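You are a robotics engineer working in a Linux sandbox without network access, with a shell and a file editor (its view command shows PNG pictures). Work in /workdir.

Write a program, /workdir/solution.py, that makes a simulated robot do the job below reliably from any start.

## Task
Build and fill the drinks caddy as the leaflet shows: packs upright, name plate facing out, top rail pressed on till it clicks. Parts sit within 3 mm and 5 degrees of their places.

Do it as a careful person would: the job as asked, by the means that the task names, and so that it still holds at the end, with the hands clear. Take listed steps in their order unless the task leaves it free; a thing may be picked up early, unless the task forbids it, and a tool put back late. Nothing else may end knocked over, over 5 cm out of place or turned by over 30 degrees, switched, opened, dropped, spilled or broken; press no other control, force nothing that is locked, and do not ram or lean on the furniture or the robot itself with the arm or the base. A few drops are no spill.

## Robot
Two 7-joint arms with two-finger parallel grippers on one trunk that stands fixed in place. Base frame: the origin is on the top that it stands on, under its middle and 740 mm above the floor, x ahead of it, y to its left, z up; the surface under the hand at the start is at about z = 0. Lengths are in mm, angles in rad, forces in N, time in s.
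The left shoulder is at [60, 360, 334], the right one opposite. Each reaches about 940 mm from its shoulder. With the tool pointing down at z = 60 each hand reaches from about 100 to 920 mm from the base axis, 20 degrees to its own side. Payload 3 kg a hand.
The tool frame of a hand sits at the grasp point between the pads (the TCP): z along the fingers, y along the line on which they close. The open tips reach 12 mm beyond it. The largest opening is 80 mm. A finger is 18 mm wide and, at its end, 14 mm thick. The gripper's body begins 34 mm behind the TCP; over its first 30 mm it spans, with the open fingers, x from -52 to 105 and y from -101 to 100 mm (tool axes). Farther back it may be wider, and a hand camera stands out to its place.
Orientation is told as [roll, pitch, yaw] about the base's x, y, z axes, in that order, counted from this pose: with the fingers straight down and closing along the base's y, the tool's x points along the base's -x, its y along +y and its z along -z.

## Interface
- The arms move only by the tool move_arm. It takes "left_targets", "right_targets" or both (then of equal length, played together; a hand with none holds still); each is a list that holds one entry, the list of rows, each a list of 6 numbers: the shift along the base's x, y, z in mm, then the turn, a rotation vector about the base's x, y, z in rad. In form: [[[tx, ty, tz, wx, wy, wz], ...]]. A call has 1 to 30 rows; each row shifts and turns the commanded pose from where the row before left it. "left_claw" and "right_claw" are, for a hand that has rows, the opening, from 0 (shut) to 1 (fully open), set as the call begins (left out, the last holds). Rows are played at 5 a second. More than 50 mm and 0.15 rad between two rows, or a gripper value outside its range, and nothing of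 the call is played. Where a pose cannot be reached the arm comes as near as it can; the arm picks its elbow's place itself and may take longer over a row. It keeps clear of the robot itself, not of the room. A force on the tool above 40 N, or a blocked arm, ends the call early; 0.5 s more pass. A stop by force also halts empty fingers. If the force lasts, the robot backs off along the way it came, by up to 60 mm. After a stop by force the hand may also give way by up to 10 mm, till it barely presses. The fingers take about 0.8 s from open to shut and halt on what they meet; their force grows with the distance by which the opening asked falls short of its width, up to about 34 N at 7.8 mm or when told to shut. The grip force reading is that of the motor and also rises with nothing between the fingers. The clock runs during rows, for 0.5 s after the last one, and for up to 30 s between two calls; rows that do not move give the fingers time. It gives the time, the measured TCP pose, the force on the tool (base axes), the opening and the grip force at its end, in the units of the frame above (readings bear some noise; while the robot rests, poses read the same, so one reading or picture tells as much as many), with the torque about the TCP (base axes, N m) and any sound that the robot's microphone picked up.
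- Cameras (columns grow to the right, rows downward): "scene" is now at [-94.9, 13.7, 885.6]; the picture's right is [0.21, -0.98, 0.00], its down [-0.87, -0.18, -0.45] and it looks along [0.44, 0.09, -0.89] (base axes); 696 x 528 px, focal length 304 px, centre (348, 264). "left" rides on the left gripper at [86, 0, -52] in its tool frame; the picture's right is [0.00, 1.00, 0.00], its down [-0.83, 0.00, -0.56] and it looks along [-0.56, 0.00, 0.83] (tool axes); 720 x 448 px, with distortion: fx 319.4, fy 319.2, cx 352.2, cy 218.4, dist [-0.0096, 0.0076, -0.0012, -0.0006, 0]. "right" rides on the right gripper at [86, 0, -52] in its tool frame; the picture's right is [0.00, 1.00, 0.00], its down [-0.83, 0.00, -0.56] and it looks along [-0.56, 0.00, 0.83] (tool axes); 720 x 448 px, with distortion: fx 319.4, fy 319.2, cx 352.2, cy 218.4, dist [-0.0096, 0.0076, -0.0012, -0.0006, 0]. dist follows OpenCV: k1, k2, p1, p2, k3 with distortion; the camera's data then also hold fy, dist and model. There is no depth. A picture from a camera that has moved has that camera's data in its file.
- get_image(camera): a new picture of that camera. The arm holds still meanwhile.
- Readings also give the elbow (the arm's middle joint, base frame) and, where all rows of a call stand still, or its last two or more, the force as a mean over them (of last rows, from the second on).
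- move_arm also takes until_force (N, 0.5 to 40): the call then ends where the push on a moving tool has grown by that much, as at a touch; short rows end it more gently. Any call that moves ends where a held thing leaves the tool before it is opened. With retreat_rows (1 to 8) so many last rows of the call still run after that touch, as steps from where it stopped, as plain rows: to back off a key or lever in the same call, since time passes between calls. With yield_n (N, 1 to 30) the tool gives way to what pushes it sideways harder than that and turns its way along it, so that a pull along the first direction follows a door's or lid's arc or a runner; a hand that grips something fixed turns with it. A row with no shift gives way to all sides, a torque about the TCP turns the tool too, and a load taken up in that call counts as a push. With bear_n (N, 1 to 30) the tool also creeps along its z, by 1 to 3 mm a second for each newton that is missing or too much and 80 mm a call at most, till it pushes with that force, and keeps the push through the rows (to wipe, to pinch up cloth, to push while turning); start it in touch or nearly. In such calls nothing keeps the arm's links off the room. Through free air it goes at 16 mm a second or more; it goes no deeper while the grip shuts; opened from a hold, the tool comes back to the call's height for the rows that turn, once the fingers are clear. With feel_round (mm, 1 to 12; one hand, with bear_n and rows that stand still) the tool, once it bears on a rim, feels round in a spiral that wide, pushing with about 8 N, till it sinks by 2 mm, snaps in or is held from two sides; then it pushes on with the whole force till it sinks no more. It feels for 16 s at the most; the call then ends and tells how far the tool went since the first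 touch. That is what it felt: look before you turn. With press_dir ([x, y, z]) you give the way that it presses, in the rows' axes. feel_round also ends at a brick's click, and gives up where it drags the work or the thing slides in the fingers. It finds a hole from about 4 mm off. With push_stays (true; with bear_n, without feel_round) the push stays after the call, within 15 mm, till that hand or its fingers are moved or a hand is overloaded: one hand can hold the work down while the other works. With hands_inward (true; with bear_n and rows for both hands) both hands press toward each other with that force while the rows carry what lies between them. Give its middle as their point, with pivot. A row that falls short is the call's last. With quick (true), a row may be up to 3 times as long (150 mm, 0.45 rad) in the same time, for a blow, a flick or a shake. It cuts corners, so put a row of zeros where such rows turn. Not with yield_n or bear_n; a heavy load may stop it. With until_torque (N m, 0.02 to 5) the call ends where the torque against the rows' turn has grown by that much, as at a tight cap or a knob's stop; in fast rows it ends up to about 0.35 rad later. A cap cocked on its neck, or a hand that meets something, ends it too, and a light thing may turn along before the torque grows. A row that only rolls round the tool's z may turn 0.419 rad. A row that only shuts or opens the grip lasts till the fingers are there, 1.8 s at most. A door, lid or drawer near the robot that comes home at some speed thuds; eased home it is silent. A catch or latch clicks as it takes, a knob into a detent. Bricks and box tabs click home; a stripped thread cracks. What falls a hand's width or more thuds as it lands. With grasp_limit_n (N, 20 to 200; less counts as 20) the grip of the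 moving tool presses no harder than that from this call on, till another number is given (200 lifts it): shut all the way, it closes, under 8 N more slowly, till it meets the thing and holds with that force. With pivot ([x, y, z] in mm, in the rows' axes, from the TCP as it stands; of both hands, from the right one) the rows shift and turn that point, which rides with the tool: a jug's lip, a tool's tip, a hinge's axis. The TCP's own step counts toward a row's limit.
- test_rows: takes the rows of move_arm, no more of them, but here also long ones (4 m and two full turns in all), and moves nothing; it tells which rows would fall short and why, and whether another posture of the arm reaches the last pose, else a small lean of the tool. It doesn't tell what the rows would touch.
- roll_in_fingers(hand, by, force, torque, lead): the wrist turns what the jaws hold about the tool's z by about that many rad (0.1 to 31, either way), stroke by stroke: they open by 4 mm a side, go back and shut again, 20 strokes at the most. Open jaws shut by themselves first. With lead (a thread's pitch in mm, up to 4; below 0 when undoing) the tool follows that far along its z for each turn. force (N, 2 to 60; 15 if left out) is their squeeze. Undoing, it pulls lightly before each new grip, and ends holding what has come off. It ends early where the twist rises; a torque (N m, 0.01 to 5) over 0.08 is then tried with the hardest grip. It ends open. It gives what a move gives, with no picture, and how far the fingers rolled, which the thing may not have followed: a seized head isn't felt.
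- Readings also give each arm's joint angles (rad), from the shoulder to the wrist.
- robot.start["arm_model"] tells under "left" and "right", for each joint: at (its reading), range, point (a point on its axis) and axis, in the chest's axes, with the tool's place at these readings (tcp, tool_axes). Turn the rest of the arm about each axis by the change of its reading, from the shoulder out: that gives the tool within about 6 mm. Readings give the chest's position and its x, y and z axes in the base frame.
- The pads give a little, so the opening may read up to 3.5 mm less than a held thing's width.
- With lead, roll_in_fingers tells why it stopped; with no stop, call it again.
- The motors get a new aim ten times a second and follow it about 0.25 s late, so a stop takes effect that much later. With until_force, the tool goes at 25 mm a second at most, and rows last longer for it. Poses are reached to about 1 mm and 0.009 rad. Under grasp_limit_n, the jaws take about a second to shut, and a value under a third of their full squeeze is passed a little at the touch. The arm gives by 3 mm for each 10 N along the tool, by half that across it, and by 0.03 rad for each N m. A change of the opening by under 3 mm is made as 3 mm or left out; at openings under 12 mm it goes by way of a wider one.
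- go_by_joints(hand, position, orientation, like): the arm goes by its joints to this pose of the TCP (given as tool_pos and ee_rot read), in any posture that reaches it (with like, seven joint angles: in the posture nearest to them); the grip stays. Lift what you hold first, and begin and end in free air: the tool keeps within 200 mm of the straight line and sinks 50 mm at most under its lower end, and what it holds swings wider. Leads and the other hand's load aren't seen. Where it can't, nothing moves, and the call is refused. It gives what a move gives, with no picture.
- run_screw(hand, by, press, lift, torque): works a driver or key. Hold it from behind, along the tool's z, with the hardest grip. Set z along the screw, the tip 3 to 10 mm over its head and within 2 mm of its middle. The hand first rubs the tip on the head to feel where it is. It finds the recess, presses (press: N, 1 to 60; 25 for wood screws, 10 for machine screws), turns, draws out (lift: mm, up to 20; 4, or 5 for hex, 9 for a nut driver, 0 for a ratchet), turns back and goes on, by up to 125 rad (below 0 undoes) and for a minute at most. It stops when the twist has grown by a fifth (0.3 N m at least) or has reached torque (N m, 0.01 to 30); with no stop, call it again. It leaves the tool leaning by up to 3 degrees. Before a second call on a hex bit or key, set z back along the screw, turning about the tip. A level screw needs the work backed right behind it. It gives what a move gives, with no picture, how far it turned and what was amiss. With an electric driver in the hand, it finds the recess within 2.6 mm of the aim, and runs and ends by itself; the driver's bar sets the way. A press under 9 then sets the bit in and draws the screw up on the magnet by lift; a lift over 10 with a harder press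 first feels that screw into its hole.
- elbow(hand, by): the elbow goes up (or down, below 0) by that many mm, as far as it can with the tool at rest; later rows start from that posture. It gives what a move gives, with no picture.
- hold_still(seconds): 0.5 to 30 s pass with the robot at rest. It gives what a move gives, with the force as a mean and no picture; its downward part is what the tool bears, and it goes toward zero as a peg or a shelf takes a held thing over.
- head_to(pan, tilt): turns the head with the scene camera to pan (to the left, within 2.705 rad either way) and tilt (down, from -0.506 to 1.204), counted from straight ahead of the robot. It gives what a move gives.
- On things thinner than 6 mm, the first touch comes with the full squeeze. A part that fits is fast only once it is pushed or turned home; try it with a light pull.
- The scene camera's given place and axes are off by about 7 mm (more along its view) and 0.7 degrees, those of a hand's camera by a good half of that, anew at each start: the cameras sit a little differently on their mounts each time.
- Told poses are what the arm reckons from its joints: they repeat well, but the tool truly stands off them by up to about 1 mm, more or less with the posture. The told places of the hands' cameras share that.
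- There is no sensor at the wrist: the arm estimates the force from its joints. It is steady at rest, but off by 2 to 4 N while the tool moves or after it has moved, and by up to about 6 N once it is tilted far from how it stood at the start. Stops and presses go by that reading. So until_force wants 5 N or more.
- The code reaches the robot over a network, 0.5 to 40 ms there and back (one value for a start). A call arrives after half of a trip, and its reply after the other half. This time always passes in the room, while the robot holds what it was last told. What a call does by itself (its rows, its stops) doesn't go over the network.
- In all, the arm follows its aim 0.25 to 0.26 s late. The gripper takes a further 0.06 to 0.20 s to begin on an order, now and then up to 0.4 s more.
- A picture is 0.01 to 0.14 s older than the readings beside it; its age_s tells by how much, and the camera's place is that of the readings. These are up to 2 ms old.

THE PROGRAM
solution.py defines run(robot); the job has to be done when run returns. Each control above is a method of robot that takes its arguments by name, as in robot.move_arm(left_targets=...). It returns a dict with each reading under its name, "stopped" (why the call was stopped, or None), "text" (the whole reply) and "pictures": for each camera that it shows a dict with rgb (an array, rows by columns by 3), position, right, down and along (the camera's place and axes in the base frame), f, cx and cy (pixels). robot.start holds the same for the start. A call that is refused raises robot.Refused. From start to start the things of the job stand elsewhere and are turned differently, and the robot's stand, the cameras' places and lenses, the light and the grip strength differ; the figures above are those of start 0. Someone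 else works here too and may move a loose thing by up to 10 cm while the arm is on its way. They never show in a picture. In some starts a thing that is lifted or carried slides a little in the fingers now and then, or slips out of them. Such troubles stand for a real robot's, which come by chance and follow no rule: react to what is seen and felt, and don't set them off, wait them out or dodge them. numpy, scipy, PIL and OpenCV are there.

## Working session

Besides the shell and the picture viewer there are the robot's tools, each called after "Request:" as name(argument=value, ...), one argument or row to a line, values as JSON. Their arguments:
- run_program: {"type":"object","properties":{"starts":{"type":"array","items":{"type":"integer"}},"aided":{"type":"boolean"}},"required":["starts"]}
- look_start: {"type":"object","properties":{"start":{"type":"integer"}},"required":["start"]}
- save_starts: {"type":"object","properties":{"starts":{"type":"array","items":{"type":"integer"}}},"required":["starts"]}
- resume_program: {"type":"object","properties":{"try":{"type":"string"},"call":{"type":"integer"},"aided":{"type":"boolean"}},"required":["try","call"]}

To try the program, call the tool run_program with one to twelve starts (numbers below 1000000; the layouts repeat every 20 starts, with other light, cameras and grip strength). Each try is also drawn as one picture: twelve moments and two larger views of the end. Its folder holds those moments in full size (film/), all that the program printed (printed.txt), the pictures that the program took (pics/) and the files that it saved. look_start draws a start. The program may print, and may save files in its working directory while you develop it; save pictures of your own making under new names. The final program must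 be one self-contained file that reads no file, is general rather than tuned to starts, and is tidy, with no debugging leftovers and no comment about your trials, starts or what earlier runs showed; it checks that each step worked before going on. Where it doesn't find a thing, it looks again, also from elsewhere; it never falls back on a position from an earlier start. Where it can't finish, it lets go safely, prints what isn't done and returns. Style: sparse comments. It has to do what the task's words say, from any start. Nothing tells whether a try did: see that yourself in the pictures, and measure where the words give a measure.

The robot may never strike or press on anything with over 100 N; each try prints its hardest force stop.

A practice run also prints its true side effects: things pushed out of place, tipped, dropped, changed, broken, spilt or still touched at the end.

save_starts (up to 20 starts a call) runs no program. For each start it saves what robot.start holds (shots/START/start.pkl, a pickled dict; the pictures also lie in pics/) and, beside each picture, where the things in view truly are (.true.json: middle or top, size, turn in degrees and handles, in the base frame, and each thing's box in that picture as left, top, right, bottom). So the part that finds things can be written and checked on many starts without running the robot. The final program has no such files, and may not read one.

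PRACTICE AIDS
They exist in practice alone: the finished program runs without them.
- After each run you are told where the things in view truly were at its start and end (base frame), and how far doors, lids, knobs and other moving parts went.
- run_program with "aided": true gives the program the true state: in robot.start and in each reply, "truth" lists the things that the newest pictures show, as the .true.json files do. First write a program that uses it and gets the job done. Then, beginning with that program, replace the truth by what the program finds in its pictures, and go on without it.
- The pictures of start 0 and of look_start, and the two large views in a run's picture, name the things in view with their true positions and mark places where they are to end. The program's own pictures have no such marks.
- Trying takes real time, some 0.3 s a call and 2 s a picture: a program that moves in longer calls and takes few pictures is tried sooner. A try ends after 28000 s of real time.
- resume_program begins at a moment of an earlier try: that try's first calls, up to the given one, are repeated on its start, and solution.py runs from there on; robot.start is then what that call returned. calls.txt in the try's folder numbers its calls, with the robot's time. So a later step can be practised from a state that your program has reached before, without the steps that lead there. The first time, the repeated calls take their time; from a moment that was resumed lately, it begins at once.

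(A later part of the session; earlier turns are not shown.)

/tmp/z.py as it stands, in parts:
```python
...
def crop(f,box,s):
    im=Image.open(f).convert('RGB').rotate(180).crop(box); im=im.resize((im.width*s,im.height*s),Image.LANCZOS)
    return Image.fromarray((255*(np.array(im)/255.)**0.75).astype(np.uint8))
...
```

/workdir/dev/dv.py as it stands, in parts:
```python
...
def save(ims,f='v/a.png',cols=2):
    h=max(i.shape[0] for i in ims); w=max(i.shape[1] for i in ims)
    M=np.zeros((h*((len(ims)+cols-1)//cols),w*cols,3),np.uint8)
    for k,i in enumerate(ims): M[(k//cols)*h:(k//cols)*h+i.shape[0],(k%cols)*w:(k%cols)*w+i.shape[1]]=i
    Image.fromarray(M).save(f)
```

```bash
cd /workdir && ls runs/008_start24 runs/008_start24/* | head -60 | tr '\n' ' '; cut -c1-250 runs/008_start24/log.txt | sed -n '28,150p'
```

```text
runs/008_start24/calls.txt runs/008_start24/film.png runs/008_start24/log.txt runs/008_start24/o021_spot_nameplate.jpg runs/008_start24/o022_spot_nameplate.jpg runs/008_start24/o023_spot_coffee.jpg runs/008_start24/o024_grasp_coffee.jpg runs/008_start24/o025_spot_coffee.jpg runs/008_start24/o026_spot_cocoa.jpg runs/008_start24/o027_spot_nameplate.jpg runs/008_start24/o028_spot_nameplate.jpg runs/008_start24/o029_spot_nameplate.jpg runs/008_start24/o030_grasp_nameplate.jpg runs/008_start24/o031_grasp_nameplate.jpg runs/008_start24/o032_grasp_nameplate.jpg runs/008_start24/o033_grasp_nameplate.jpg runs/008_start24/o034_grasp_nameplate.jpg runs/008_start24/o035_grasp_nameplate.jpg runs/008_start24/o036_grasp_nameplate.jpg runs/008_start24/o037_grasp_nameplate.jpg runs/008_start24/o038_grasp_nameplate.jpg runs/008_start24/o039_grasp_nameplate.jpg runs/008_start24/printed.txt runs/008_start24/solution.py runs/008_start24/state_0043.pkl runs/008_start24/views.pkl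  runs/008_start24: calls.txt film film.png log.txt o021_spot_nameplate.jpg o022_spot_nameplate.jpg o023_spot_coffee.jpg o024_grasp_coffee.jpg o025_spot_coffee.jpg o026_spot_cocoa.jpg o027_spot_nameplate.jpg o028_spot_nameplate.jpg o029_spot_nameplate.jpg o030_grasp_nameplate.jpg o031_grasp_nameplate.jpg o032_grasp_nameplate.jpg o033_grasp_nameplate.jpg o034_grasp_nameplate.jpg o035_grasp_nameplate.jpg o036_grasp_nameplate.jpg o037_grasp_nameplate.jpg o038_grasp_nameplate.jpg o039_grasp_nameplate.jpg pics printed.txt solution.py state_0043.pkl views.pkl  runs/008_start24/film: 00_0s.png 01_12s.png [43 78s r122] found top rail [442.8 485.3  11.1   0.4   0.   90.1]
[43 78s r122] found leaflet [492.  180.6   5.5 -29.9  -0.  -89.9]
[43 78s r122] found divider [ 226.4 -193.9    9.8   -0.1    0.    89.9]
[43 78s r122] found divider [226.4 -53.7   9.7  -0.1   0.   90. ]
[43 78s r122] found divider [318.7 -53.8  10.3  -0.    0.   90.1]
[43 78s r122] found divider [272.6 -53.7  10.1   0.    0.   90.1]
[43 78s r122] found divider [ 272.5 -193.6   10.2   -0.    -0.    90. ]
[43 78s r122] found berry [ 380.6 -231.8    9.9    0.     0.1   90.5]
[43 78s r122] found coffee [ 427.7 -144.9    9.6   -0.1   -0.1    1.7]
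[43 78s r122] found chai [381.  -87.9   9.9  -0.2   0.1  90.2]
[43 78s r122] found malt [447.1 -15.6   9.8  -0.1   0.   90.4]
[43 78s r122] found orange [461.7 -75.5   9.9   0.1  -0.1  -6. ]
[43 78s r122] found cocoa [ 365.7 -157.     9.8    0.1    0.2  149.5]
[43 78s r122] found lemon [ 437.7 -236.     9.9   -0.2    0.    45.2]
[43 78s r122] found mint [380.7 -15.6  10.5  -0.2  -0.   90.2]
[43 78s r122] found name plate [ 318.6 -193.8   10.6    0.1    0.    89.9]
[43 78s r122] mount left [-2.67  1.22 -0.59  0.3  -0.29  0.16]
[43 78s r122] mount right [ 2.07 -4.3  -4.46  0.1   0.   -0.07]
[43 78s r122] === INSTALL name plate
[44 95s r134]     move_arm r 12 {'right_claw': 1.0} p [379.5, -167.1, 198.0] F [0.2, 2.2, 1.7] w 80.1 gf 0.0  right joints allow a turn about the tool's z of: [4.887, -1.396]
[45 95s r136] spot name plate pic 21 True sup 0.85 [ 318.6 -193.7   10.6    0.1    0.    90.2] moved [ 0.07  0.08  0.01 -0.    0.    0.27] truth name plate [318.0, -195.0, 27.0] d=[0.7 1.3 0.6] yaw -90.0 tilt 0
[46 97s r138]     move_arm r 5 {'right_claw': 1.0} p [385.0, -193.1, 198.7] F [-0.8, 0.0, 1.3] w 80.1 gf 0.0  right joints allow a turn about the tool's z of: [4.538, -1.745]
[47 97s r139] spot name plate pic 22 True sup 0.90 [ 318.2 -193.5   10.5    0.1    0.    90.2] moved [-0.43  0.21 -0.06 -0.    0.03  0.03] truth name plate [318.0, -195.0, 27.0] d=[0.3 1.5 0.5] yaw -90.0 tilt 0
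[47 97s r141] TAKE coffee right [ 427.7 -144.9    9.6   -0.1   -0.1    1.7] grasp [  0.    0.   74.  180.  -11.5 180. ] goal [ 562.7 -368.6    0.     0.     0.     0. ]
[48 105s r148]     move_arm r 26 {'right_claw': 0.47} p [428.2, -145.4, 123.2] F [-1.5, -0.5, 1.4] w 37.4 gf 0.0  right joints allow a turn about the tool's z of: [2.269, -3.84]
[49 105s r150] spot coffee pic 23 True sup 0.88 [ 429.1 -144.8    8.7   -0.2   -0.     2.2] moved [ 1.38  0.1  -0.9  -0.01  0.1   0.51] truth coffee drink pack [427.0, -146.0, 51.0] d=[ 2.   1.3 -1.3] yaw 2.0 tilt 0
[50 107s r152]     move_arm r 5 {'until_force': 10} p [429.1, -145.3, 82.7] F [0.3, 0.0, 1.0] w 37.4 gf 0.1  right joints allow a turn about the tool's z of: [2.269, -3.84]
[51 108s r155]     move_arm r 1 {'right_claw': 0.0} p [429.1, -145.2, 82.7] F [0.2, 0.0, 1.1] w 25.2 gf 33.2  right joints allow a turn about the tool's z of: [2.269, -3.84]
[52 110s r157]     move_arm r 4 {} p [429.1, -145.5, 122.2] F [-0.1, 0.5, -1.3] w 25.2 gf 33.5  right joints allow a turn about the tool's z of: [2.269, -3.84]
[52 110s r157] taken True
[53 113s r164]     move_arm r 12 {} p [562.8, -369.3, 98.5] F [-0.1, -1.1, 0.9] w 25.2 gf 32.6  right joints allow a turn about the tool's z of: [2.793, -3.491]
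[54 113s r165] grasp coffee pic 24 True sup 0.88 change in tool [-1.3   1.19  1.48 -0.02  1.26 -0.2 ] at [ 563.3 -368.5   23.    -0.1    1.4   -0.1] truth coffee drink pack [561.0, -369.0, 67.0] d=[ 3.3  0.6 -3. ] yaw 0.0 tilt 0
[55 116s r169]     move_arm r 10 {'until_force': 7} p [560.5, -370.5, 73.3] F [-0.8, -1.1, 0.8] w 25.2 gf 33.1 STOP stopped in row 10 (right hand): the force on the tool changed by as much as was asked; the commanded pose now lies on the row's line, 
[55 116s r169] let go coffee on base [-573.2  172.3   -2.9   -0.1   -0.  -129.7]
[56 117s r171]     move_arm r 1 {'right_claw': 0.57} p [560.4, -370.4, 73.2] F [-0.7, -1.1, 0.4] w 46.2 gf 0.1  right joints allow a turn about the tool's z of: [2.793, -3.491]
[57 118s r172]     move_arm r 4 {} p [560.2, -370.7, 112.6] F [-1.6, 0.4, 0.4] w 46.2 gf 0.1  right joints allow a turn about the tool's z of: [2.793, -3.491]
[58 118s r173] spot coffee pic 25 True sup 0.88 [ 561.9 -369.5   -0.9   -0.     0.1   -0.1] moved [-1.27  0.17 -0.87 -0.04  0.06 -0.07] truth coffee drink pack [560.0, -371.0, 41.0] d=[ 1.9  1.5 -0.9] yaw 0.0 tilt 0
[58 118s r175] TAKE cocoa right [ 365.7 -157.     9.8    0.1    0.2  149.5] grasp [  0.    0.   74.  180.  -11.5  -0. ] goal [ 462.7 -368.6    0.     0.     0.   180. ]
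[59 123s r179]     move_arm r 11 {'right_claw': 0.47} p [365.5, -156.9, 124.1] F [-0.5, 0.1, -0.5] w 38.1 gf 0.0  right joints allow a turn about the tool's z of: [1.222, -5.411]
[60 123s r181] spot cocoa pic 26 True sup 0.76 [ 366.5 -157.4    9.2    0.1    0.1  148.7] moved [ 0.81 -0.36 -0.67  0.03  0.06 -0.82] truth cocoa drink pack [365.0, -158.0, 51.0] d=[ 1.5  0.7 -0.8] yaw 149.0 tilt 0
[61 125s r183]     move_arm r 5 {'until_force': 10} p [366.3, -157.3, 82.8] F [-0.2, 0.5, 3.2] w 38.1 gf 0.0  right joints allow a turn about the tool's z of: [1.745, -4.189]
[62 126s r184]     move_arm r 1 {'right_claw': 0.0} p [366.2, -157.3, 82.8] F [-0.4, 0.5, 3.3] w 25.2 gf 33.0  right joints allow a turn about the tool's z of: [1.745, -4.189]
[63 128s r187]     move_arm r 4 {} p [366.2, -157.0, 122.9] F [1.0, 0.5, -0.4] w 25.2 gf 32.7  right joints allow a turn about the tool's z of: [1.222, -5.411]
[63 128s r187] taken True
[64 129s r190]     move_arm r 12 {} p [480.5, -176.9, 190.4] F [-2.5, 0.6, 0.2] w 0.0 gf 24.3 STOP stopped in row 4 (right hand): the held thing left the tool; the commanded pose is now the measured one right joints allow a turn about the tool's z of
[64 129s r190] PRINT name plate: it slipped out of the fingers
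[65 136s r195]     move_arm r 30 {'right_claw': 1.0} p [378.7, -166.7, 198.9] F [-0.4, -1.4, 1.6] w 80.1 gf 0.0  right joints allow a turn about the tool's z of: [4.887, -1.396]
[66 137s r197]     move_arm r 2 {'right_claw': 1.0} p [378.8, -166.6, 198.8] F [-0.6, -1.6, 1.5] w 80.1 gf 0.1  right joints allow a turn about the tool's z of: [4.887, -1.396]
[67 137s r198] spot name plate pic 27 True sup 0.88 [ 318.4 -194.    10.4    0.2    0.    90. ] moved [ 0.19 -0.57 -0.13 -0.    0.03 -0.26] truth name plate [318.0, -195.0, 27.0] d=[0.5 1.  0.4] yaw -90.0 tilt 0
[67 137s r198] TAKE name plate right [ 318.4 -194.    10.4    0.2    0.    90. ] grasp [ 20.    0.   27.  180.  -11.5 180. ] goal [376.4 220.3   9.8   0.1   0.  129.7]
[68 141s r202]     move_arm r 17 {'right_claw': 0.2} p [318.8, -174.2, 77.7] F [-1.2, 0.4, 2.0] w 16.1 gf 0.1  right joints allow a turn about the tool's z of: [2.443, -3.665]
[69 141s r203] spot name plate pic 28 True sup 0.83 [ 318.7 -193.6   10.7    0.2    0.    90. ] moved [ 0.25  0.42  0.27  0.   -0.01 -0.01] truth name plate [318.0, -195.0, 27.0] d=[0.7 1.4 0.7] yaw -90.0 tilt 0
[70 142s r205]     move_arm r 5 {'until_force': 10} p [318.8, -172.6, 60.5] F [-1.9, -1.3, 4.0] w 16.1 gf 0.0 STOP stopped in row 2 (right hand): the force on the tool changed by as much as was asked; the commanded pose now lies on the row's line, as
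[71 144s r207]     move_arm r 4 {} p [319.1, -173.7, 100.3] F [-0.5, -1.1, 1.1] w 16.1 gf 0.0  right joints allow a turn about the tool's z of: [2.443, -3.665]
[71 144s r207] taken False
[71 144s r207] TAKE name plate right [ 318.7 -193.6   10.7    0.2    0.    90. ] grasp [  0.    0.   27.  180.  -21.8 180. ] goal [376.4 220.3   9.8   0.1   0.  129.7]
[72 146s r209]     move_arm r 4 {'right_claw': 0.2} p [318.8, -194.3, 77.6] F [-1.1, 0.4, 2.9] w 16.1 gf 0.0  right joints allow a turn about the tool's z of: [2.443, -3.665]
[73 146s r210] spot name plate pic 29 True sup 0.84 [ 318.6 -193.7   10.9    0.2    0.    89.9] moved [-0.06 -0.07  0.18 -0.   -0.01 -0.08] truth name plate [318.0, -195.0, 27.0] d=[0.6 1.3 0.9] yaw -90.0 tilt 0
[74 148s r212]     move_arm r 5 {'until_force': 10} p [319.2, -195.0, 37.5] F [-1.3, 0.6, 3.4] w 16.1 gf 0.0  right joints allow a turn about the tool's z of: [2.269, -3.665]
[75 149s r214]     move_arm r 1 {'right_claw': 0.0} p [319.0, -195.1, 37.5] F [-2.1, 0.5, 3.4] w 3.5 gf 32.9  right joints allow a turn about the tool's z of: [2.269, -3.665]
[76 150s r217]     move_arm r 4 {} p [318.5, -194.5, 77.7] F [-1.3, -0.5, 0.3] w 3.5 gf 33.1  right joints allow a turn about the tool's z of: [2.443, -3.665]
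[76 150s r217] taken True
[77 155s r224]     move_arm r 16 {} p [377.3, 218.8, 106.7] F [0.0, -0.6, 1.7] w 3.5 gf 33.0  right joints allow a turn about the tool's z of: [2.793, -3.142]
[78 155s r226] grasp name plate pic 30 True sup 0.71 change in tool [ 0.18  1.16 -2.48 -0.01 -0.38  0.01] at [377.5 219.6  82.3   0.7  -0.1 129.8] truth name plate [377.0, 219.0, 96.0] d=[0.7 0.7 3.3] yaw -50.0 tilt 1
[78 155s r226] spot base pic 30 True sup 0.83 [329.7 181.4  -0.3   0.    0.  129.6] moved [ 0.25  0.07 -0.2   0.08 -0.03 -0.07] truth caddy base [329.0, 180.0, 9.0] d=[ 0.7  1.4 -0.3] yaw 130.0 tilt 0
[79 158s r232]     move_arm r 14 {'until_force': 10} p [377.9, 218.8, 51.6] F [-2.1, 0.3, 3.3] w 3.5 gf 33.1  right joints allow a turn about the tool's z of: [2.793, -3.142]
[80 158s r233] grasp name plate pic 31 True sup 0.72 change in tool [ 1.13  0.1  -1.98  0.   -0.51  0.01] at [378.2 219.7  29.6   0.3  -0.4 129.7] truth name plate [378.0, 219.0, 41.0] d=[0.3 0.6 5.6] yaw -50.0 tilt 1
[80 158s r233] spot base pic 31 True sup 0.78 [329.3 181.5  -0.4   0.    0.  129.7] moved [-0.38  0.11 -0.13  0.    0.    0.02] truth caddy base [329.0, 180.0, 9.0] d=[ 0.3  1.5 -0.4] yaw 130.0 tilt 0
[81 159s r235]     move_arm r 3 {'until_force': 10} p [376.5, 220.2, 44.8] F [-2.2, -0.3, 5.7] w 3.5 gf 32.8  right joints allow a turn about the tool's z of: [2.793, -3.142]
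[81 159s r235] align from [ 0.43  1.42 -0.57  0.44 -0.4   0.02]
[82 161s r237]     move_arm r 4 {} p [376.9, 221.9, 45.2] F [-2.0, -2.4, 5.6] w 3.5 gf 32.8  right joints allow a turn about the tool's z of: [2.793, -3.142]
[82 161s r237] align to [ 0.03 -0.28 -0.97  0.74 -0.22  0.04]
[83 163s r241]     move_arm r 12 {'until_force': 12} p [377.2, 221.5, 44.8] F [-3.2, -0.4, 3.9] w 3.5 gf 33.1 STOP stopped in row 8 (right hand): the force on the tool changed by as much as was asked; the commanded pose now lies on the row's line, as
[84 165s r245]     move_arm r 6 {} p [378.8, 220.1, 101.7] F [-0.1, 0.7, 1.0] w 3.5 gf 33.1  right joints allow a turn about the tool's z of: [2.793, -3.142]
[84 165s r245] PRINT name plate: it stopped 13 mm above its place
[85 166s r246]     move_arm r 3 {} p [378.7, 220.1, 102.0] F [-1.2, 0.0, 0.9] w 3.5 gf 33.1  right joints allow a turn about the tool's z of: [2.793, -3.142]
[86 166s r248] grasp name plate pic 32 True sup 0.71 change in tool [-0.24 -0.02  0.76  0.    0.64 -0.  ] at [379.5 220.9  79.   -0.4   0.1 129.9] truth name plate [379.0, 220.0, 92.0] d=[0.4 0.8 4. ] yaw -50.0 tilt 1
[86 166s r248] spot base pic 32 True sup 0.88 [329.8 181.8  -0.2   0.    0.  129.6] moved [ 0.47  0.32  0.19  0.    0.   -0.03] truth caddy base [329.0, 180.0, 9.0] d=[ 0.8  1.8 -0.2] yaw 130.0 tilt 0
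[87 169s r254]     move_arm r 13 {'until_force': 10} p [380.0, 219.8, 50.1] F [-0.3, 1.0, 3.6] w 3.5 gf 33.0  right joints allow a turn about the tool's z of: [2.793, -3.142]
[88 169s r255] grasp name plate pic 33 True sup 0.76 change in tool [ 0.45  0.03 -0.8   0.01 -0.19 -0.  ] at [380.8 220.6  28.3  -0.5  -0.6 129.9] truth name plate [380.0, 220.0, 40.0] d=[0.7 0.4 5.3] yaw -50.0 tilt 0
[88 169s r255] spot base pic 33 True sup 0.77 [329.6 181.8  -0.1   0.    0.  129.7] moved [-0.19  0.01  0.12  0.    0.    0.04] truth caddy base [329.0, 180.0, 9.0] d=[ 0.6  1.8 -0.1] yaw 130.0 tilt 0
[89 171s r258]     move_arm r 3 {'until_force': 10} p [380.3, 220.6, 46.7] F [-1.8, -1.4, 7.5] w 3.5 gf 33.5  right joints allow a turn about the tool's z of: [2.793, -3.142]
[89 171s r258] align from [-3.1   1.38 -2.26 -0.33  0.24 -0.23]
[90 172s r260]     move_arm r 4 {} p [375.7, 221.2, 44.0] F [-3.7, -0.8, 2.8] w 3.5 gf 32.6  right joints allow a turn about the tool's z of: [3.316, -3.142]
[91 173s r263]     move_arm r 4 {} p [377.6, 221.5, 43.8] F [-4.9, -1.5, 1.5] w 3.5 gf 33.1  right joints allow a turn about the tool's z of: [3.316, -3.142]
[92 175s r266]     move_arm r 4 {} p [376.5, 222.2, 43.8] F [-4.1, -0.7, 2.4] w 3.5 gf 33.2  right joints allow a turn about the tool's z of: [3.316, -3.142]
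[93 176s r268]     move_arm r 4 {} p [377.8, 220.9, 44.6] F [-4.5, -2.9, 2.2] w 3.5 gf 32.7  right joints allow a turn about the tool's z of: [3.316, -3.142]
[94 177s r272]     move_arm r 4 {} p [376.8, 222.5, 43.7] F [-6.6, -2.3, 1.9] w 3.5 gf 33.0  right joints allow a turn about the tool's z of: [3.316, -3.142]
[94 177s r272] align to [ 0.4  -0.52  0.74 -0.48 -0.38 -0.2 ]
[95 180s r276]     move_arm r 12 {'until_force': 12} p [377.0, 221.8, 41.5] F [-3.0, 0.3, 1.7] w 3.5 gf 33.3 STOP stopped in row 10 (right hand): the force on the tool changed by as much as was asked; the commanded pose now lies on the row's line, as
[96 182s r280]     move_arm r 7 {} p [377.2, 221.6, 103.0] F [-0.2, -0.8, -0.3] w 3.5 gf 32.5  right joints allow a turn about the tool's z of: [2.793, -3.142]
[96 182s r280] PRINT name plate: it stopped 9 mm above its place
[97 183s r283]     move_arm r 3 {} p [377.7, 221.7, 102.4] F [-1.4, -0.7, 2.3] w 3.5 gf 32.9  right joints allow a turn about the tool's z of: [2.793, -3.142]
[98 183s r284] grasp name plate pic 34 True sup 0.71 change in tool [-1.37 -0.02  1.02  0.   -1.16 -0.01] at [377.8 222.9  79.2  -0.1  -1.4 129.9] truth name plate [377.0, 222.0, 92.0] d=[1.  0.6 4.2] yaw -50.0 tilt 1
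[98 183s r284] spot base pic 34 True sup 0.83 [331.1 182.7   0.1   0.    0.  129.7] moved [1.47 0.81 0.23 0.   0.   0.  ] truth caddy base [330.0, 181.0, 9.0] d=[1.1 1.7 0.1] yaw 130.0 tilt 0
[99 186s r291]     move_arm r 13 {'until_force': 10} p [379.7, 221.5, 51.0] F [-0.9, -0.8, 2.1] w 3.5 gf 33.5  right joints allow a turn about the tool's z of: [2.793, -3.142]
[100 186s r292] grasp name plate pic 35 True sup 0.73 change in tool [ 1.04  0.03 -1.74  0.   -0.39 -0.02] at [380.5 222.3  29.7   0.   -0.2 129.9] truth name plate [380.0, 222.0, 41.0] d=[0.6 0.2 5.7] yaw -50.0 tilt 0
[100 186s r292] spot base pic 35 True sup 0.77 [331.  182.9  -0.1   0.    0.  129.7] moved [-0.02  0.23 -0.25  0.    0.    0.05] truth caddy base [330.0, 181.0, 9.0] d=[ 1.   1.9 -0.1] yaw 130.0 tilt 0
[101 188s r294]     move_arm r 3 {'until_force': 10} p [380.1, 222.4, 46.1] F [0.4, -1.6, 8.1] w 3.5 gf 33.3  right joints allow a turn about the tool's z of: [2.793, -3.142]
[101 188s r294] align from [-1.5   0.69 -2.21  0.16  0.36 -0.13]
[102 189s r298]     move_arm r 4 {} p [376.5, 222.4, 43.0] F [-3.7, -0.7, 2.7] w 3.5 gf 32.4  right joints allow a turn about the tool's z of: [2.793, -3.142]
[103 190s r301]     move_arm r 4 {} p [380.2, 223.5, 43.6] F [-4.2, -1.6, 2.2] w 3.5 gf 33.1  right joints allow a turn about the tool's z of: [2.793, -3.142]
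[104 192s r304]     move_arm r 4 {} p [378.0, 223.3, 44.6] F [-1.0, 0.7, 2.5] w 3.5 gf 33.8  right joints allow a turn about the tool's z of: [2.793, -3.142]
[105 193s r307]     move_arm r 4 {} p [378.9, 223.1, 43.8] F [-0.6, -0.6, 2.3] w 3.5 gf 32.9  right joints allow a turn about the tool's z of: [2.793, -3.142]
[106 194s r310]     move_arm r 4 {} p [378.4, 222.9, 44.2] F [0.4, 0.8, 1.1] w 3.5 gf 33.1  right joints allow a turn about the tool's z of: [2.793, -3.142]
[106 194s r310] align to [ 0.2   0.19 -0.31 -0.11  0.06 -0.23]
[107 197s r314]     move_arm r 12 {'until_force': 12} p [380.4, 221.2, 40.2] F [-0.2, -0.1, 3.5] w 3.5 gf 33.2 STOP stopped in row 10 (right hand): the force on the tool changed by as much as was asked; the commanded pose now lies on the row's line, 
[108 199s r319]     move_arm r 7 {} p [381.2, 220.1, 101.3] F [-0.4, 0.3, 2.5] w 3.5 gf 32.8  right joints allow a turn about the tool's z of: [2.793, -3.142]
[108 199s r319] PRINT name plate: it stopped 9 mm above its place
[109 200s r322]     move_arm r 3 {} p [379.4, 221.0, 101.5] F [-0.7, 0.2, 2.1] w 3.5 gf 33.0  right joints allow a turn about the tool's z of: [2.793, -3.142]
[110 200s r324] grasp name plate pic 36 True sup 0.69 change in tool [-2.07 -0.11  1.64  0.01 -1.52  0.02] at [379.5 222.5  77.8   0.1  -0.9 129.6] truth name plate [379.0, 221.0, 91.0] d=[0.6 1.3 3.8] yaw -50.0 tilt 1
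[110 200s r324] spot base pic 36 True sup 0.79 [333.8 184.4  -0.3   0.    0.  129.6] moved [ 2.74  1.51 -0.15  0.    0.   -0.14] truth caddy base [333.0, 183.0, 9.0] d=[ 0.8  1.4 -0.3] yaw 130.0 tilt 0
[111 203s r332]     move_arm r 13 {'until_force': 10} p [383.5, 222.2, 50.8] F [-1.4, 1.0, 3.6] w 3.5 gf 33.5  right joints allow a turn about the tool's z of: [2.793, -3.142]
[112 203s r334] grasp name plate pic 37 True sup 0.73 change in tool [ 1.29  0.08 -2.45  0.01 -0.69  0.  ] at [384.1 222.8  29.9  -0.3  -0.2 129.5] truth name plate [383.0, 222.0, 41.0] d=[1.1 0.7 5.9] yaw -51.0 tilt 1
[112 203s r334] spot base pic 37 True sup 0.78 [333.7 184.7  -0.3   0.    0.  129.6] moved [-0.04  0.26  0.    0.    0.    0.04] truth caddy base [333.0, 183.0, 9.0] d=[ 0.7  1.7 -0.3] yaw 130.0 tilt 0
[113 205s r338]     move_arm r 3 {'until_force': 10} p [381.9, 223.7, 44.8] F [-2.8, -1.1, 7.9] w 3.5 gf 32.8  right joints allow a turn about the tool's z of: [2.793, -3.142]
[113 205s r338] align from [-0.41  0.91 -1.47  0.62  0.56  0.29]
[114 206s r341]     move_arm r 4 {} p [381.6, 223.8, 44.4] F [-3.9, -2.1, 7.9] w 3.5 gf 32.9  right joints allow a turn about the tool's z of: [2.793, -3.142]
[115 207s r344]     move_arm r 4 {} p [380.9, 225.0, 44.4] F [-3.6, -2.3, 6.0] w 3.5 gf 32.7  right joints allow a turn about the tool's z of: [2.793, -3.142]
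[115 207s r344] align to [ 0.59 -0.39 -1.07  0.75  0.67  0.01]
[116 209s r348]     move_arm r 12 {'until_force': 12} p [380.5, 225.0, 44.2] F [-2.5, 0.0, 3.7] w 3.5 gf 32.9 STOP stopped in row 7 (right hand): the force on the tool changed by as much as was asked; the commanded pose now lies on the row's line, as
[117 211s r352]     move_arm r 6 {} p [380.7, 224.9, 100.8] F [-1.5, 0.1, 1.6] w 3.5 gf 33.1  right joints allow a turn about the tool's z of: [2.793, -2.967]
[117 211s r352] PRINT name plate: it stopped 13 mm above its place
```

```bash
cd /workdir && cat > dev/om.py <<'EOF'
import sys,glob
from PIL import Image, ImageDraw
import argparse
a=argparse.ArgumentParser(); a.add_argument('dir'); a.add_argument('ids',nargs='*'); a.add_argument('-c',type=int,default=2); a.add_argument('-s',type=float,default=1); a.add_argument('-b',default=None)
a=a.parse_args(); ims=[]
for i in a.ids:
    for f in sorted(glob.glob(f'{a.dir}/o{int(i):03d}_*.jpg')):
        im=Image.open(f)
        if a.b: im=im.crop(eval(a.b))
        im=im.resize((int(im.width*a.s),int(im.height*a.s)),Image.LANCZOS); ImageDraw.Draw(im).text((3,3),f.split('/')[-1],fill=(255,255,0)); ims.append(im)
w,h=ims[0].size; M=Image.new('RGB',(w*a.c,h*((len(ims)+a.c-1)//a.c)))
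for i,im in enumerate(ims): M.paste(im,((i%a.c)*w,(i//a.c)*h))
M.save('v/m.png')
EOF
python3 dev/om.py runs/008_start24 24 30 31 29 -b "(300,100,820,620)" -s 1.4; grep -h "STOP" runs/008_start2*/log.txt | sed 's/.*STOP//' | cut -c1-420 | sed 's/row [0-9]*/row/' | sort | uniq -c | sort -rn | head -4
```

```text
      5  stopped in row (left hand): the force on the tool changed by as much as was asked; the commanded pose now lies on the row's line, as far along as the tool got left joints allow a turn about the tool's z of: [2.967, -2.618] | stopped in row 9 (left hand): the force on the tool changed by as much as was asked; the commanded pose now lies on the row's line, as far along as the tool got
      2  stopped in row (right hand): the force on the tool changed by as much as was asked; the commanded pose now lies on the row's line, as far along as the tool got right joints allow a turn about the tool's z of: [2.793, -3.142] | stopped in row 10 (right hand): the force on the tool changed by as much as was asked; the commanded pose now lies on the row's line, as far along as the tool got
      1  stopped in row (right hand): the held thing left the tool; the commanded pose is now the measured one right joints allow a turn about the tool's z of: [1.222, -5.236] | stopped in row 4 (right hand): the held thing left the tool; the commanded pose is now the measured one
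      1  stopped in row (right hand): the force on the tool changed by as much as was asked; the commanded pose now lies on the row's line, as far along as the tool got right joints allow a turn about the tool's z of: [3.316, -3.142] | stopped in row 10 (right hand): the force on the tool changed by as much as was asked; the commanded pose now lies on the row's line, as far along as the tool got
```

View /workdir/v/m.png

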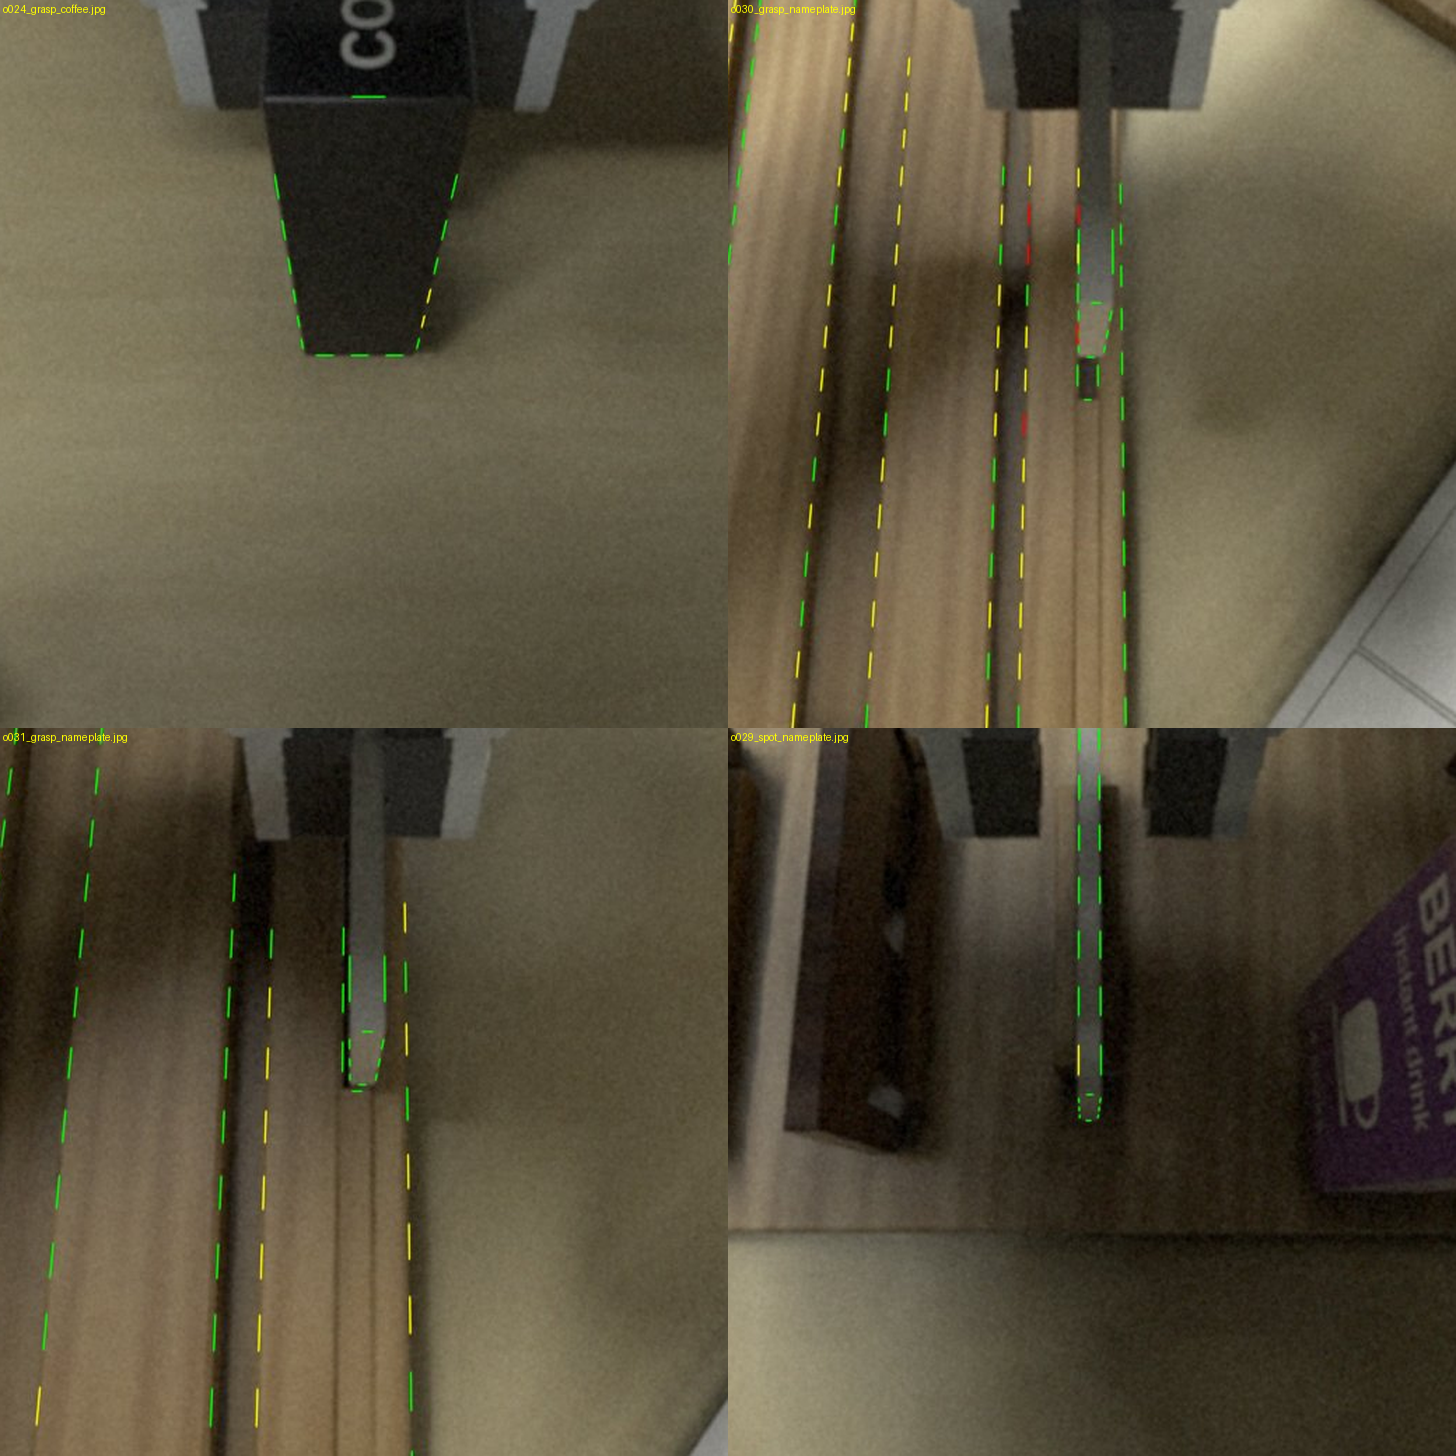

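```bash
cd /workdir && grep -v "move_arm" runs/008_start22/log.txt | cut -c1-230 | head -60; python3 dev/mont.py runs/008_start22 $(ls runs/008_start22/pics | grep png | grep -v '^000' | head -9 | cut -c1-3) -c 3 -s 0.7
```

```text
[17 21s r36] PRINT Looking again: the base is not clear to see
[59 100s r145] PRINT Looking again: a divider is missing
[79 140s r197] PRINT Looking again: a divider is missing
[97 176s r251] found base [246.9  76.3   0.4  -0.    0.   -5.5]
[97 176s r251] found long side [230.6 393.2   9.9  -0.   -0.   92.7]
[97 176s r251] found long side [295.7 396.4   9.7  -0.    0.   92.7]
[97 176s r251] found middle wall [365.8 399.6  10.   -0.   -0.   92.7]
[97 176s r251] found top rail [435.8 403.2  10.3   0.3   0.1  92.7]
[97 176s r251] found leaflet [492.   81.2   6.2 -29.8   0.1 -89.8]
[97 176s r251] found divider [ 225.2 -153.6   10.4   -0.1    0.    90.5]
[97 176s r251] found divider [ 226.3 -293.4   10.4   -0.1   -0.    90.4]
[97 176s r251] found divider [ 272.2 -293.    10.6   -0.     0.1   90.6]
[97 176s r251] found divider [ 271.1 -153.3   10.5    0.     0.    90.6]
[97 176s r251] found divider [ 317.3 -152.8   11.1    0.    -0.1   90.3]
[97 176s r251] found berry [ 380.5 -330.1   10.    -0.     0.    90.9]
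[97 176s r251] found coffee [ 445.9 -258.1   10.    -0.     0.1   90.5]
[97 176s r251] found chai [ 358.7 -204.6   10.5   -0.3    0.    13.7]
[97 176s r251] found malt [ 450.1 -132.5   10.1    0.    -0.     8.5]
[97 176s r251] found orange [413.1 -49.6   0.4  -0.   -0.1  -3.5]
[97 176s r251] found cocoa [ 380.1 -258.3   10.2   -0.1    0.1   91. ]
[97 176s r251] found lemon [ 446.5 -329.9   10.5   -0.1    0.    90.1]
[97 176s r251] found mint [ 379.2 -114.1   10.3   -0.2   -0.    90.6]
[97 176s r251] found name plate [ 318.3 -292.7   11.2    0.     0.    90.4]
[97 176s r251] mount left [-0.8  -2.8  -6.38  0.01  0.33 -0.07]
[97 176s r251] mount right [ 2.13  1.42  2.31 -0.11  0.11  0.6 ]
[97 176s r251] === INSTALL name plate
[99 189s r263] spot name plate pic 48 True sup 0.90 [ 318.  -293.5   11.     0.1    0.    90.5] moved [-0.36 -0.71 -0.2   0.    0.07  0.11] truth name plate [317.0, -294.0, 27.0] d=[1.  0.5 1. ] yaw -90.0 tilt 0
[99 189s r266] TAKE berry left [ 380.5 -330.1   10.    -0.     0.    90.9] grasp [  0.    0.   74.  180.   11.5  -0. ] goal [ 561.8 -246.     0.     0.     0.   135. ]
[102 206s r287] spot berry pic 49 True sup 0.87 [ 379.6 -333.6    9.6   -0.     0.1   90.4] moved [-0.92 -3.53 -0.43 -0.1   0.   -0.49] truth berry drink pack [379.0, -332.0, 51.0] d=[ 0.6 -1.6 -0.4] yaw -90.0 tilt 0
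[105 210s r295] taken True
[107 214s r305] grasp berry pic 50 True sup 0.78 change in tool [ 1.99 -0.41 -0.41  0.03  2.61 -0.12] at [ 560.8 -244.7   25.7   -0.2   -2.8  134.8] truth berry drink pack [560.0, -245.0, 66.0] d=[ 2.1 -1.2  0.7] yaw -45.0 tilt 1
[108 217s r312] let go berry on base [ 344.9 -290.9    1.5   -0.2    0.   140.3]
[111 219s r317] spot berry pic 51 True sup 0.93 [ 562.9 -247.3   -0.4   -0.    -0.   134.7] moved [ 0.25 -1.21 -0.43  0.05  0.02 -0.26] truth berry drink pack [562.0, -246.0, 41.0] d=[ 0.9 -1.4 -0.4] yaw -45.0 tilt 0
[111 219s r317] TAKE name plate left [ 318.  -293.5   11.     0.1    0.    90.5] grasp [  0.    0.   27.  180.  -21.8  -0. ] goal [241.2  15.5  10.4  -0.    0.   -5.5]
[113 223s r323] spot name plate pic 52 True sup 0.85 [ 317.  -294.3   11.     0.1   -0.    90.4] moved [-0.95 -0.85 -0.03  0.01 -0.   -0.14] truth name plate [317.0, -294.0, 27.0] d=[ 0.1 -0.3  1. ] yaw -90.0 tilt 0
[116 227s r331] taken True
[118 232s r343] grasp name plate pic 53 True sup 0.78 change in tool [ 1.26 -0.22 -2.21 -0.01 -0.26 -0.01] at [241.8  15.7  83.5   0.4   0.2  -5.4] truth name plate [242.0, 16.0, 97.0] d=[-0.1 -0.5  3.5] yaw 175.0 tilt 0
[118 232s r343] spot base pic 53 True sup 0.70 [249.2  74.6  -0.1   0.    0.   -5.5] moved [ 2.27 -1.61 -0.45  0.01 -0.02 -0.08] truth caddy base [246.0, 75.0, 9.0] d=[ 3.2 -0.4 -0.1] yaw -6.0 tilt 0
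[120 235s r350] grasp name plate pic 54 True sup 0.77 change in tool [-0.03  0.01 -0.33 -0.01 -0.3   0.  ] at [242.5  14.7  26.3   0.4   0.5  -5.4] truth name plate [243.0, 15.0, 40.0] d=[-0.4 -0.5  3.3] yaw 175.0 tilt 0
[120 235s r350] spot base pic 54 True sup 0.77 [249.6  74.5  -0.3   0.    0.   -5.5] moved [ 0.4  -0.12 -0.23  0.    0.    0.05] truth caddy base [246.0, 75.0, 9.0] d=[ 3.6 -0.5 -0.3] yaw -6.0 tilt 0
[121 236s r353] align from [ 0.34 -0.32  0.32 -0.21 -0.31 -0.22]
[123 239s r358] align to [-0.16  0.08  0.62 -0.21 -0.31 -0.22]
[125 243s r368] PRINT name plate: it stopped 8 mm above its place
[127 244s r372] grasp name plate pic 55 True sup 0.78 change in tool [ 0.31  0.   -0.04 -0.01  0.41 -0.01] at [244.1  13.9  79.7   0.2  -0.1  -5.7] truth name plate [244.0, 14.0, 93.0] d=[ 0.  -0.1  3.7] yaw 174.0 tilt 0
[127 244s r372] spot base pic 55 True sup 0.74 [248.4  74.7  -0.3   0.    0.   -5.5] moved [-1.24  0.19 -0.03  0.    0.   -0.02] truth caddy base [246.0, 75.0, 9.0] d=[ 2.4 -0.3 -0.3] yaw -6.0 tilt 0
[129 248s r379] grasp name plate pic 56 True sup 0.69 change in tool [-0.41 -0.02  0.35  0.01 -0.15 -0.  ] at [243.1  13.7  26.5   0.1   0.5  -5.7] truth name plate [243.0, 14.0, 40.0] d=[ 0.2 -0.3  3.5] yaw 174.0 tilt 0
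[129 248s r379] spot base pic 56 True sup 0.71 [251.2  74.4  -0.3   0.    0.   -5.5] moved [ 2.83 -0.29  0.02  0.    0.   -0.02] truth caddy base [246.0, 75.0, 9.0] d=[ 5.2 -0.6 -0.3] yaw -6.0 tilt 0
[130 249s r381] align from [ 0.06  0.15 -0.26  0.19 -0.48  0.16]
[130 249s r381] align to [ 0.06  0.15 -0.26  0.19 -0.48  0.16]
[132 253s r389] PRINT name plate: it stopped 8 mm above its place
[134 254s r392] grasp name plate pic 57 True sup 0.79 change in tool [ 0.63  0.03 -0.07 -0.01  0.87 -0.01] at [245.1  13.7  80.1   0.2  -0.7  -5.7] truth name plate [245.0, 14.0, 94.0] d=[-0.1 -0.4  3.1] yaw 174.0 tilt 1
[134 254s r392] spot base pic 57 True sup 0.71 [255.6  74.1  -0.6   0.    0.   -5.5] moved [ 4.36 -0.3  -0.23  0.    0.   -0.01] truth caddy base [246.0, 75.0, 9.0] d=[ 9.6 -0.9 -0.6] yaw -6.0 tilt 0
[136 258s r399] grasp name plate pic 58 True sup 0.74 change in tool [-0.01  0.03 -0.2  -0.01 -0.18 -0.01] at [249.3  14.1  26.7   0.    0.5  -5.6] truth name plate [249.0, 14.0, 40.0] d=[0.5 0.1 3.7] yaw 174.0 tilt 0
[136 258s r399] spot base pic 58 True sup 0.73 [253.4  74.5  -0.5   0.    0.   -5.5] moved [-2.13  0.39  0.06  0.    0.    0.01] truth caddy base [246.0, 75.0, 9.0] d=[ 7.4 -0.5 -0.5] yaw -6.0 tilt 0
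[137 259s r402] align from [ 0.23  0.11 -0.2   0.12 -0.36 -0.02]
[138 260s r405] align to [ 0.13 -0.09 -0.4   0.12 -0.36 -0.02]
[140 265s r415] PRINT name plate: it stopped 9 mm above its place
[142 266s r419] grasp name plate pic 59 True sup 0.79 change in tool [ 0.19 -0.02 -0.04 -0.    0.21 -0.01] at [247.8  14.2  78.9   0.2  -0.1  -5.5] truth name plate [247.0, 14.0, 92.0] d=[0.7 0.1 3.9] yaw 175.0 tilt 0
[142 266s r419] spot base pic 59 True sup 0.74 [256.2  74.1  -0.5   0.    0.   -5.6] moved [ 2.81 -0.46  0.02  0.    0.   -0.04] truth caddy base [246.0, 75.0, 9.0] d=[10.2 -0.9 -0.5] yaw -6.0 tilt 0
[144 269s r427] grasp name plate pic 60 True sup 0.71 change in tool [-0.    0.03 -0.13 -0.01 -0.12 -0.01] at [249.5  14.2  26.6   0.1   0.4  -5.5] truth name plate [250.0, 14.0, 40.0] d=[-0.4  0.2  3.6] yaw 175.0 tilt 0
```

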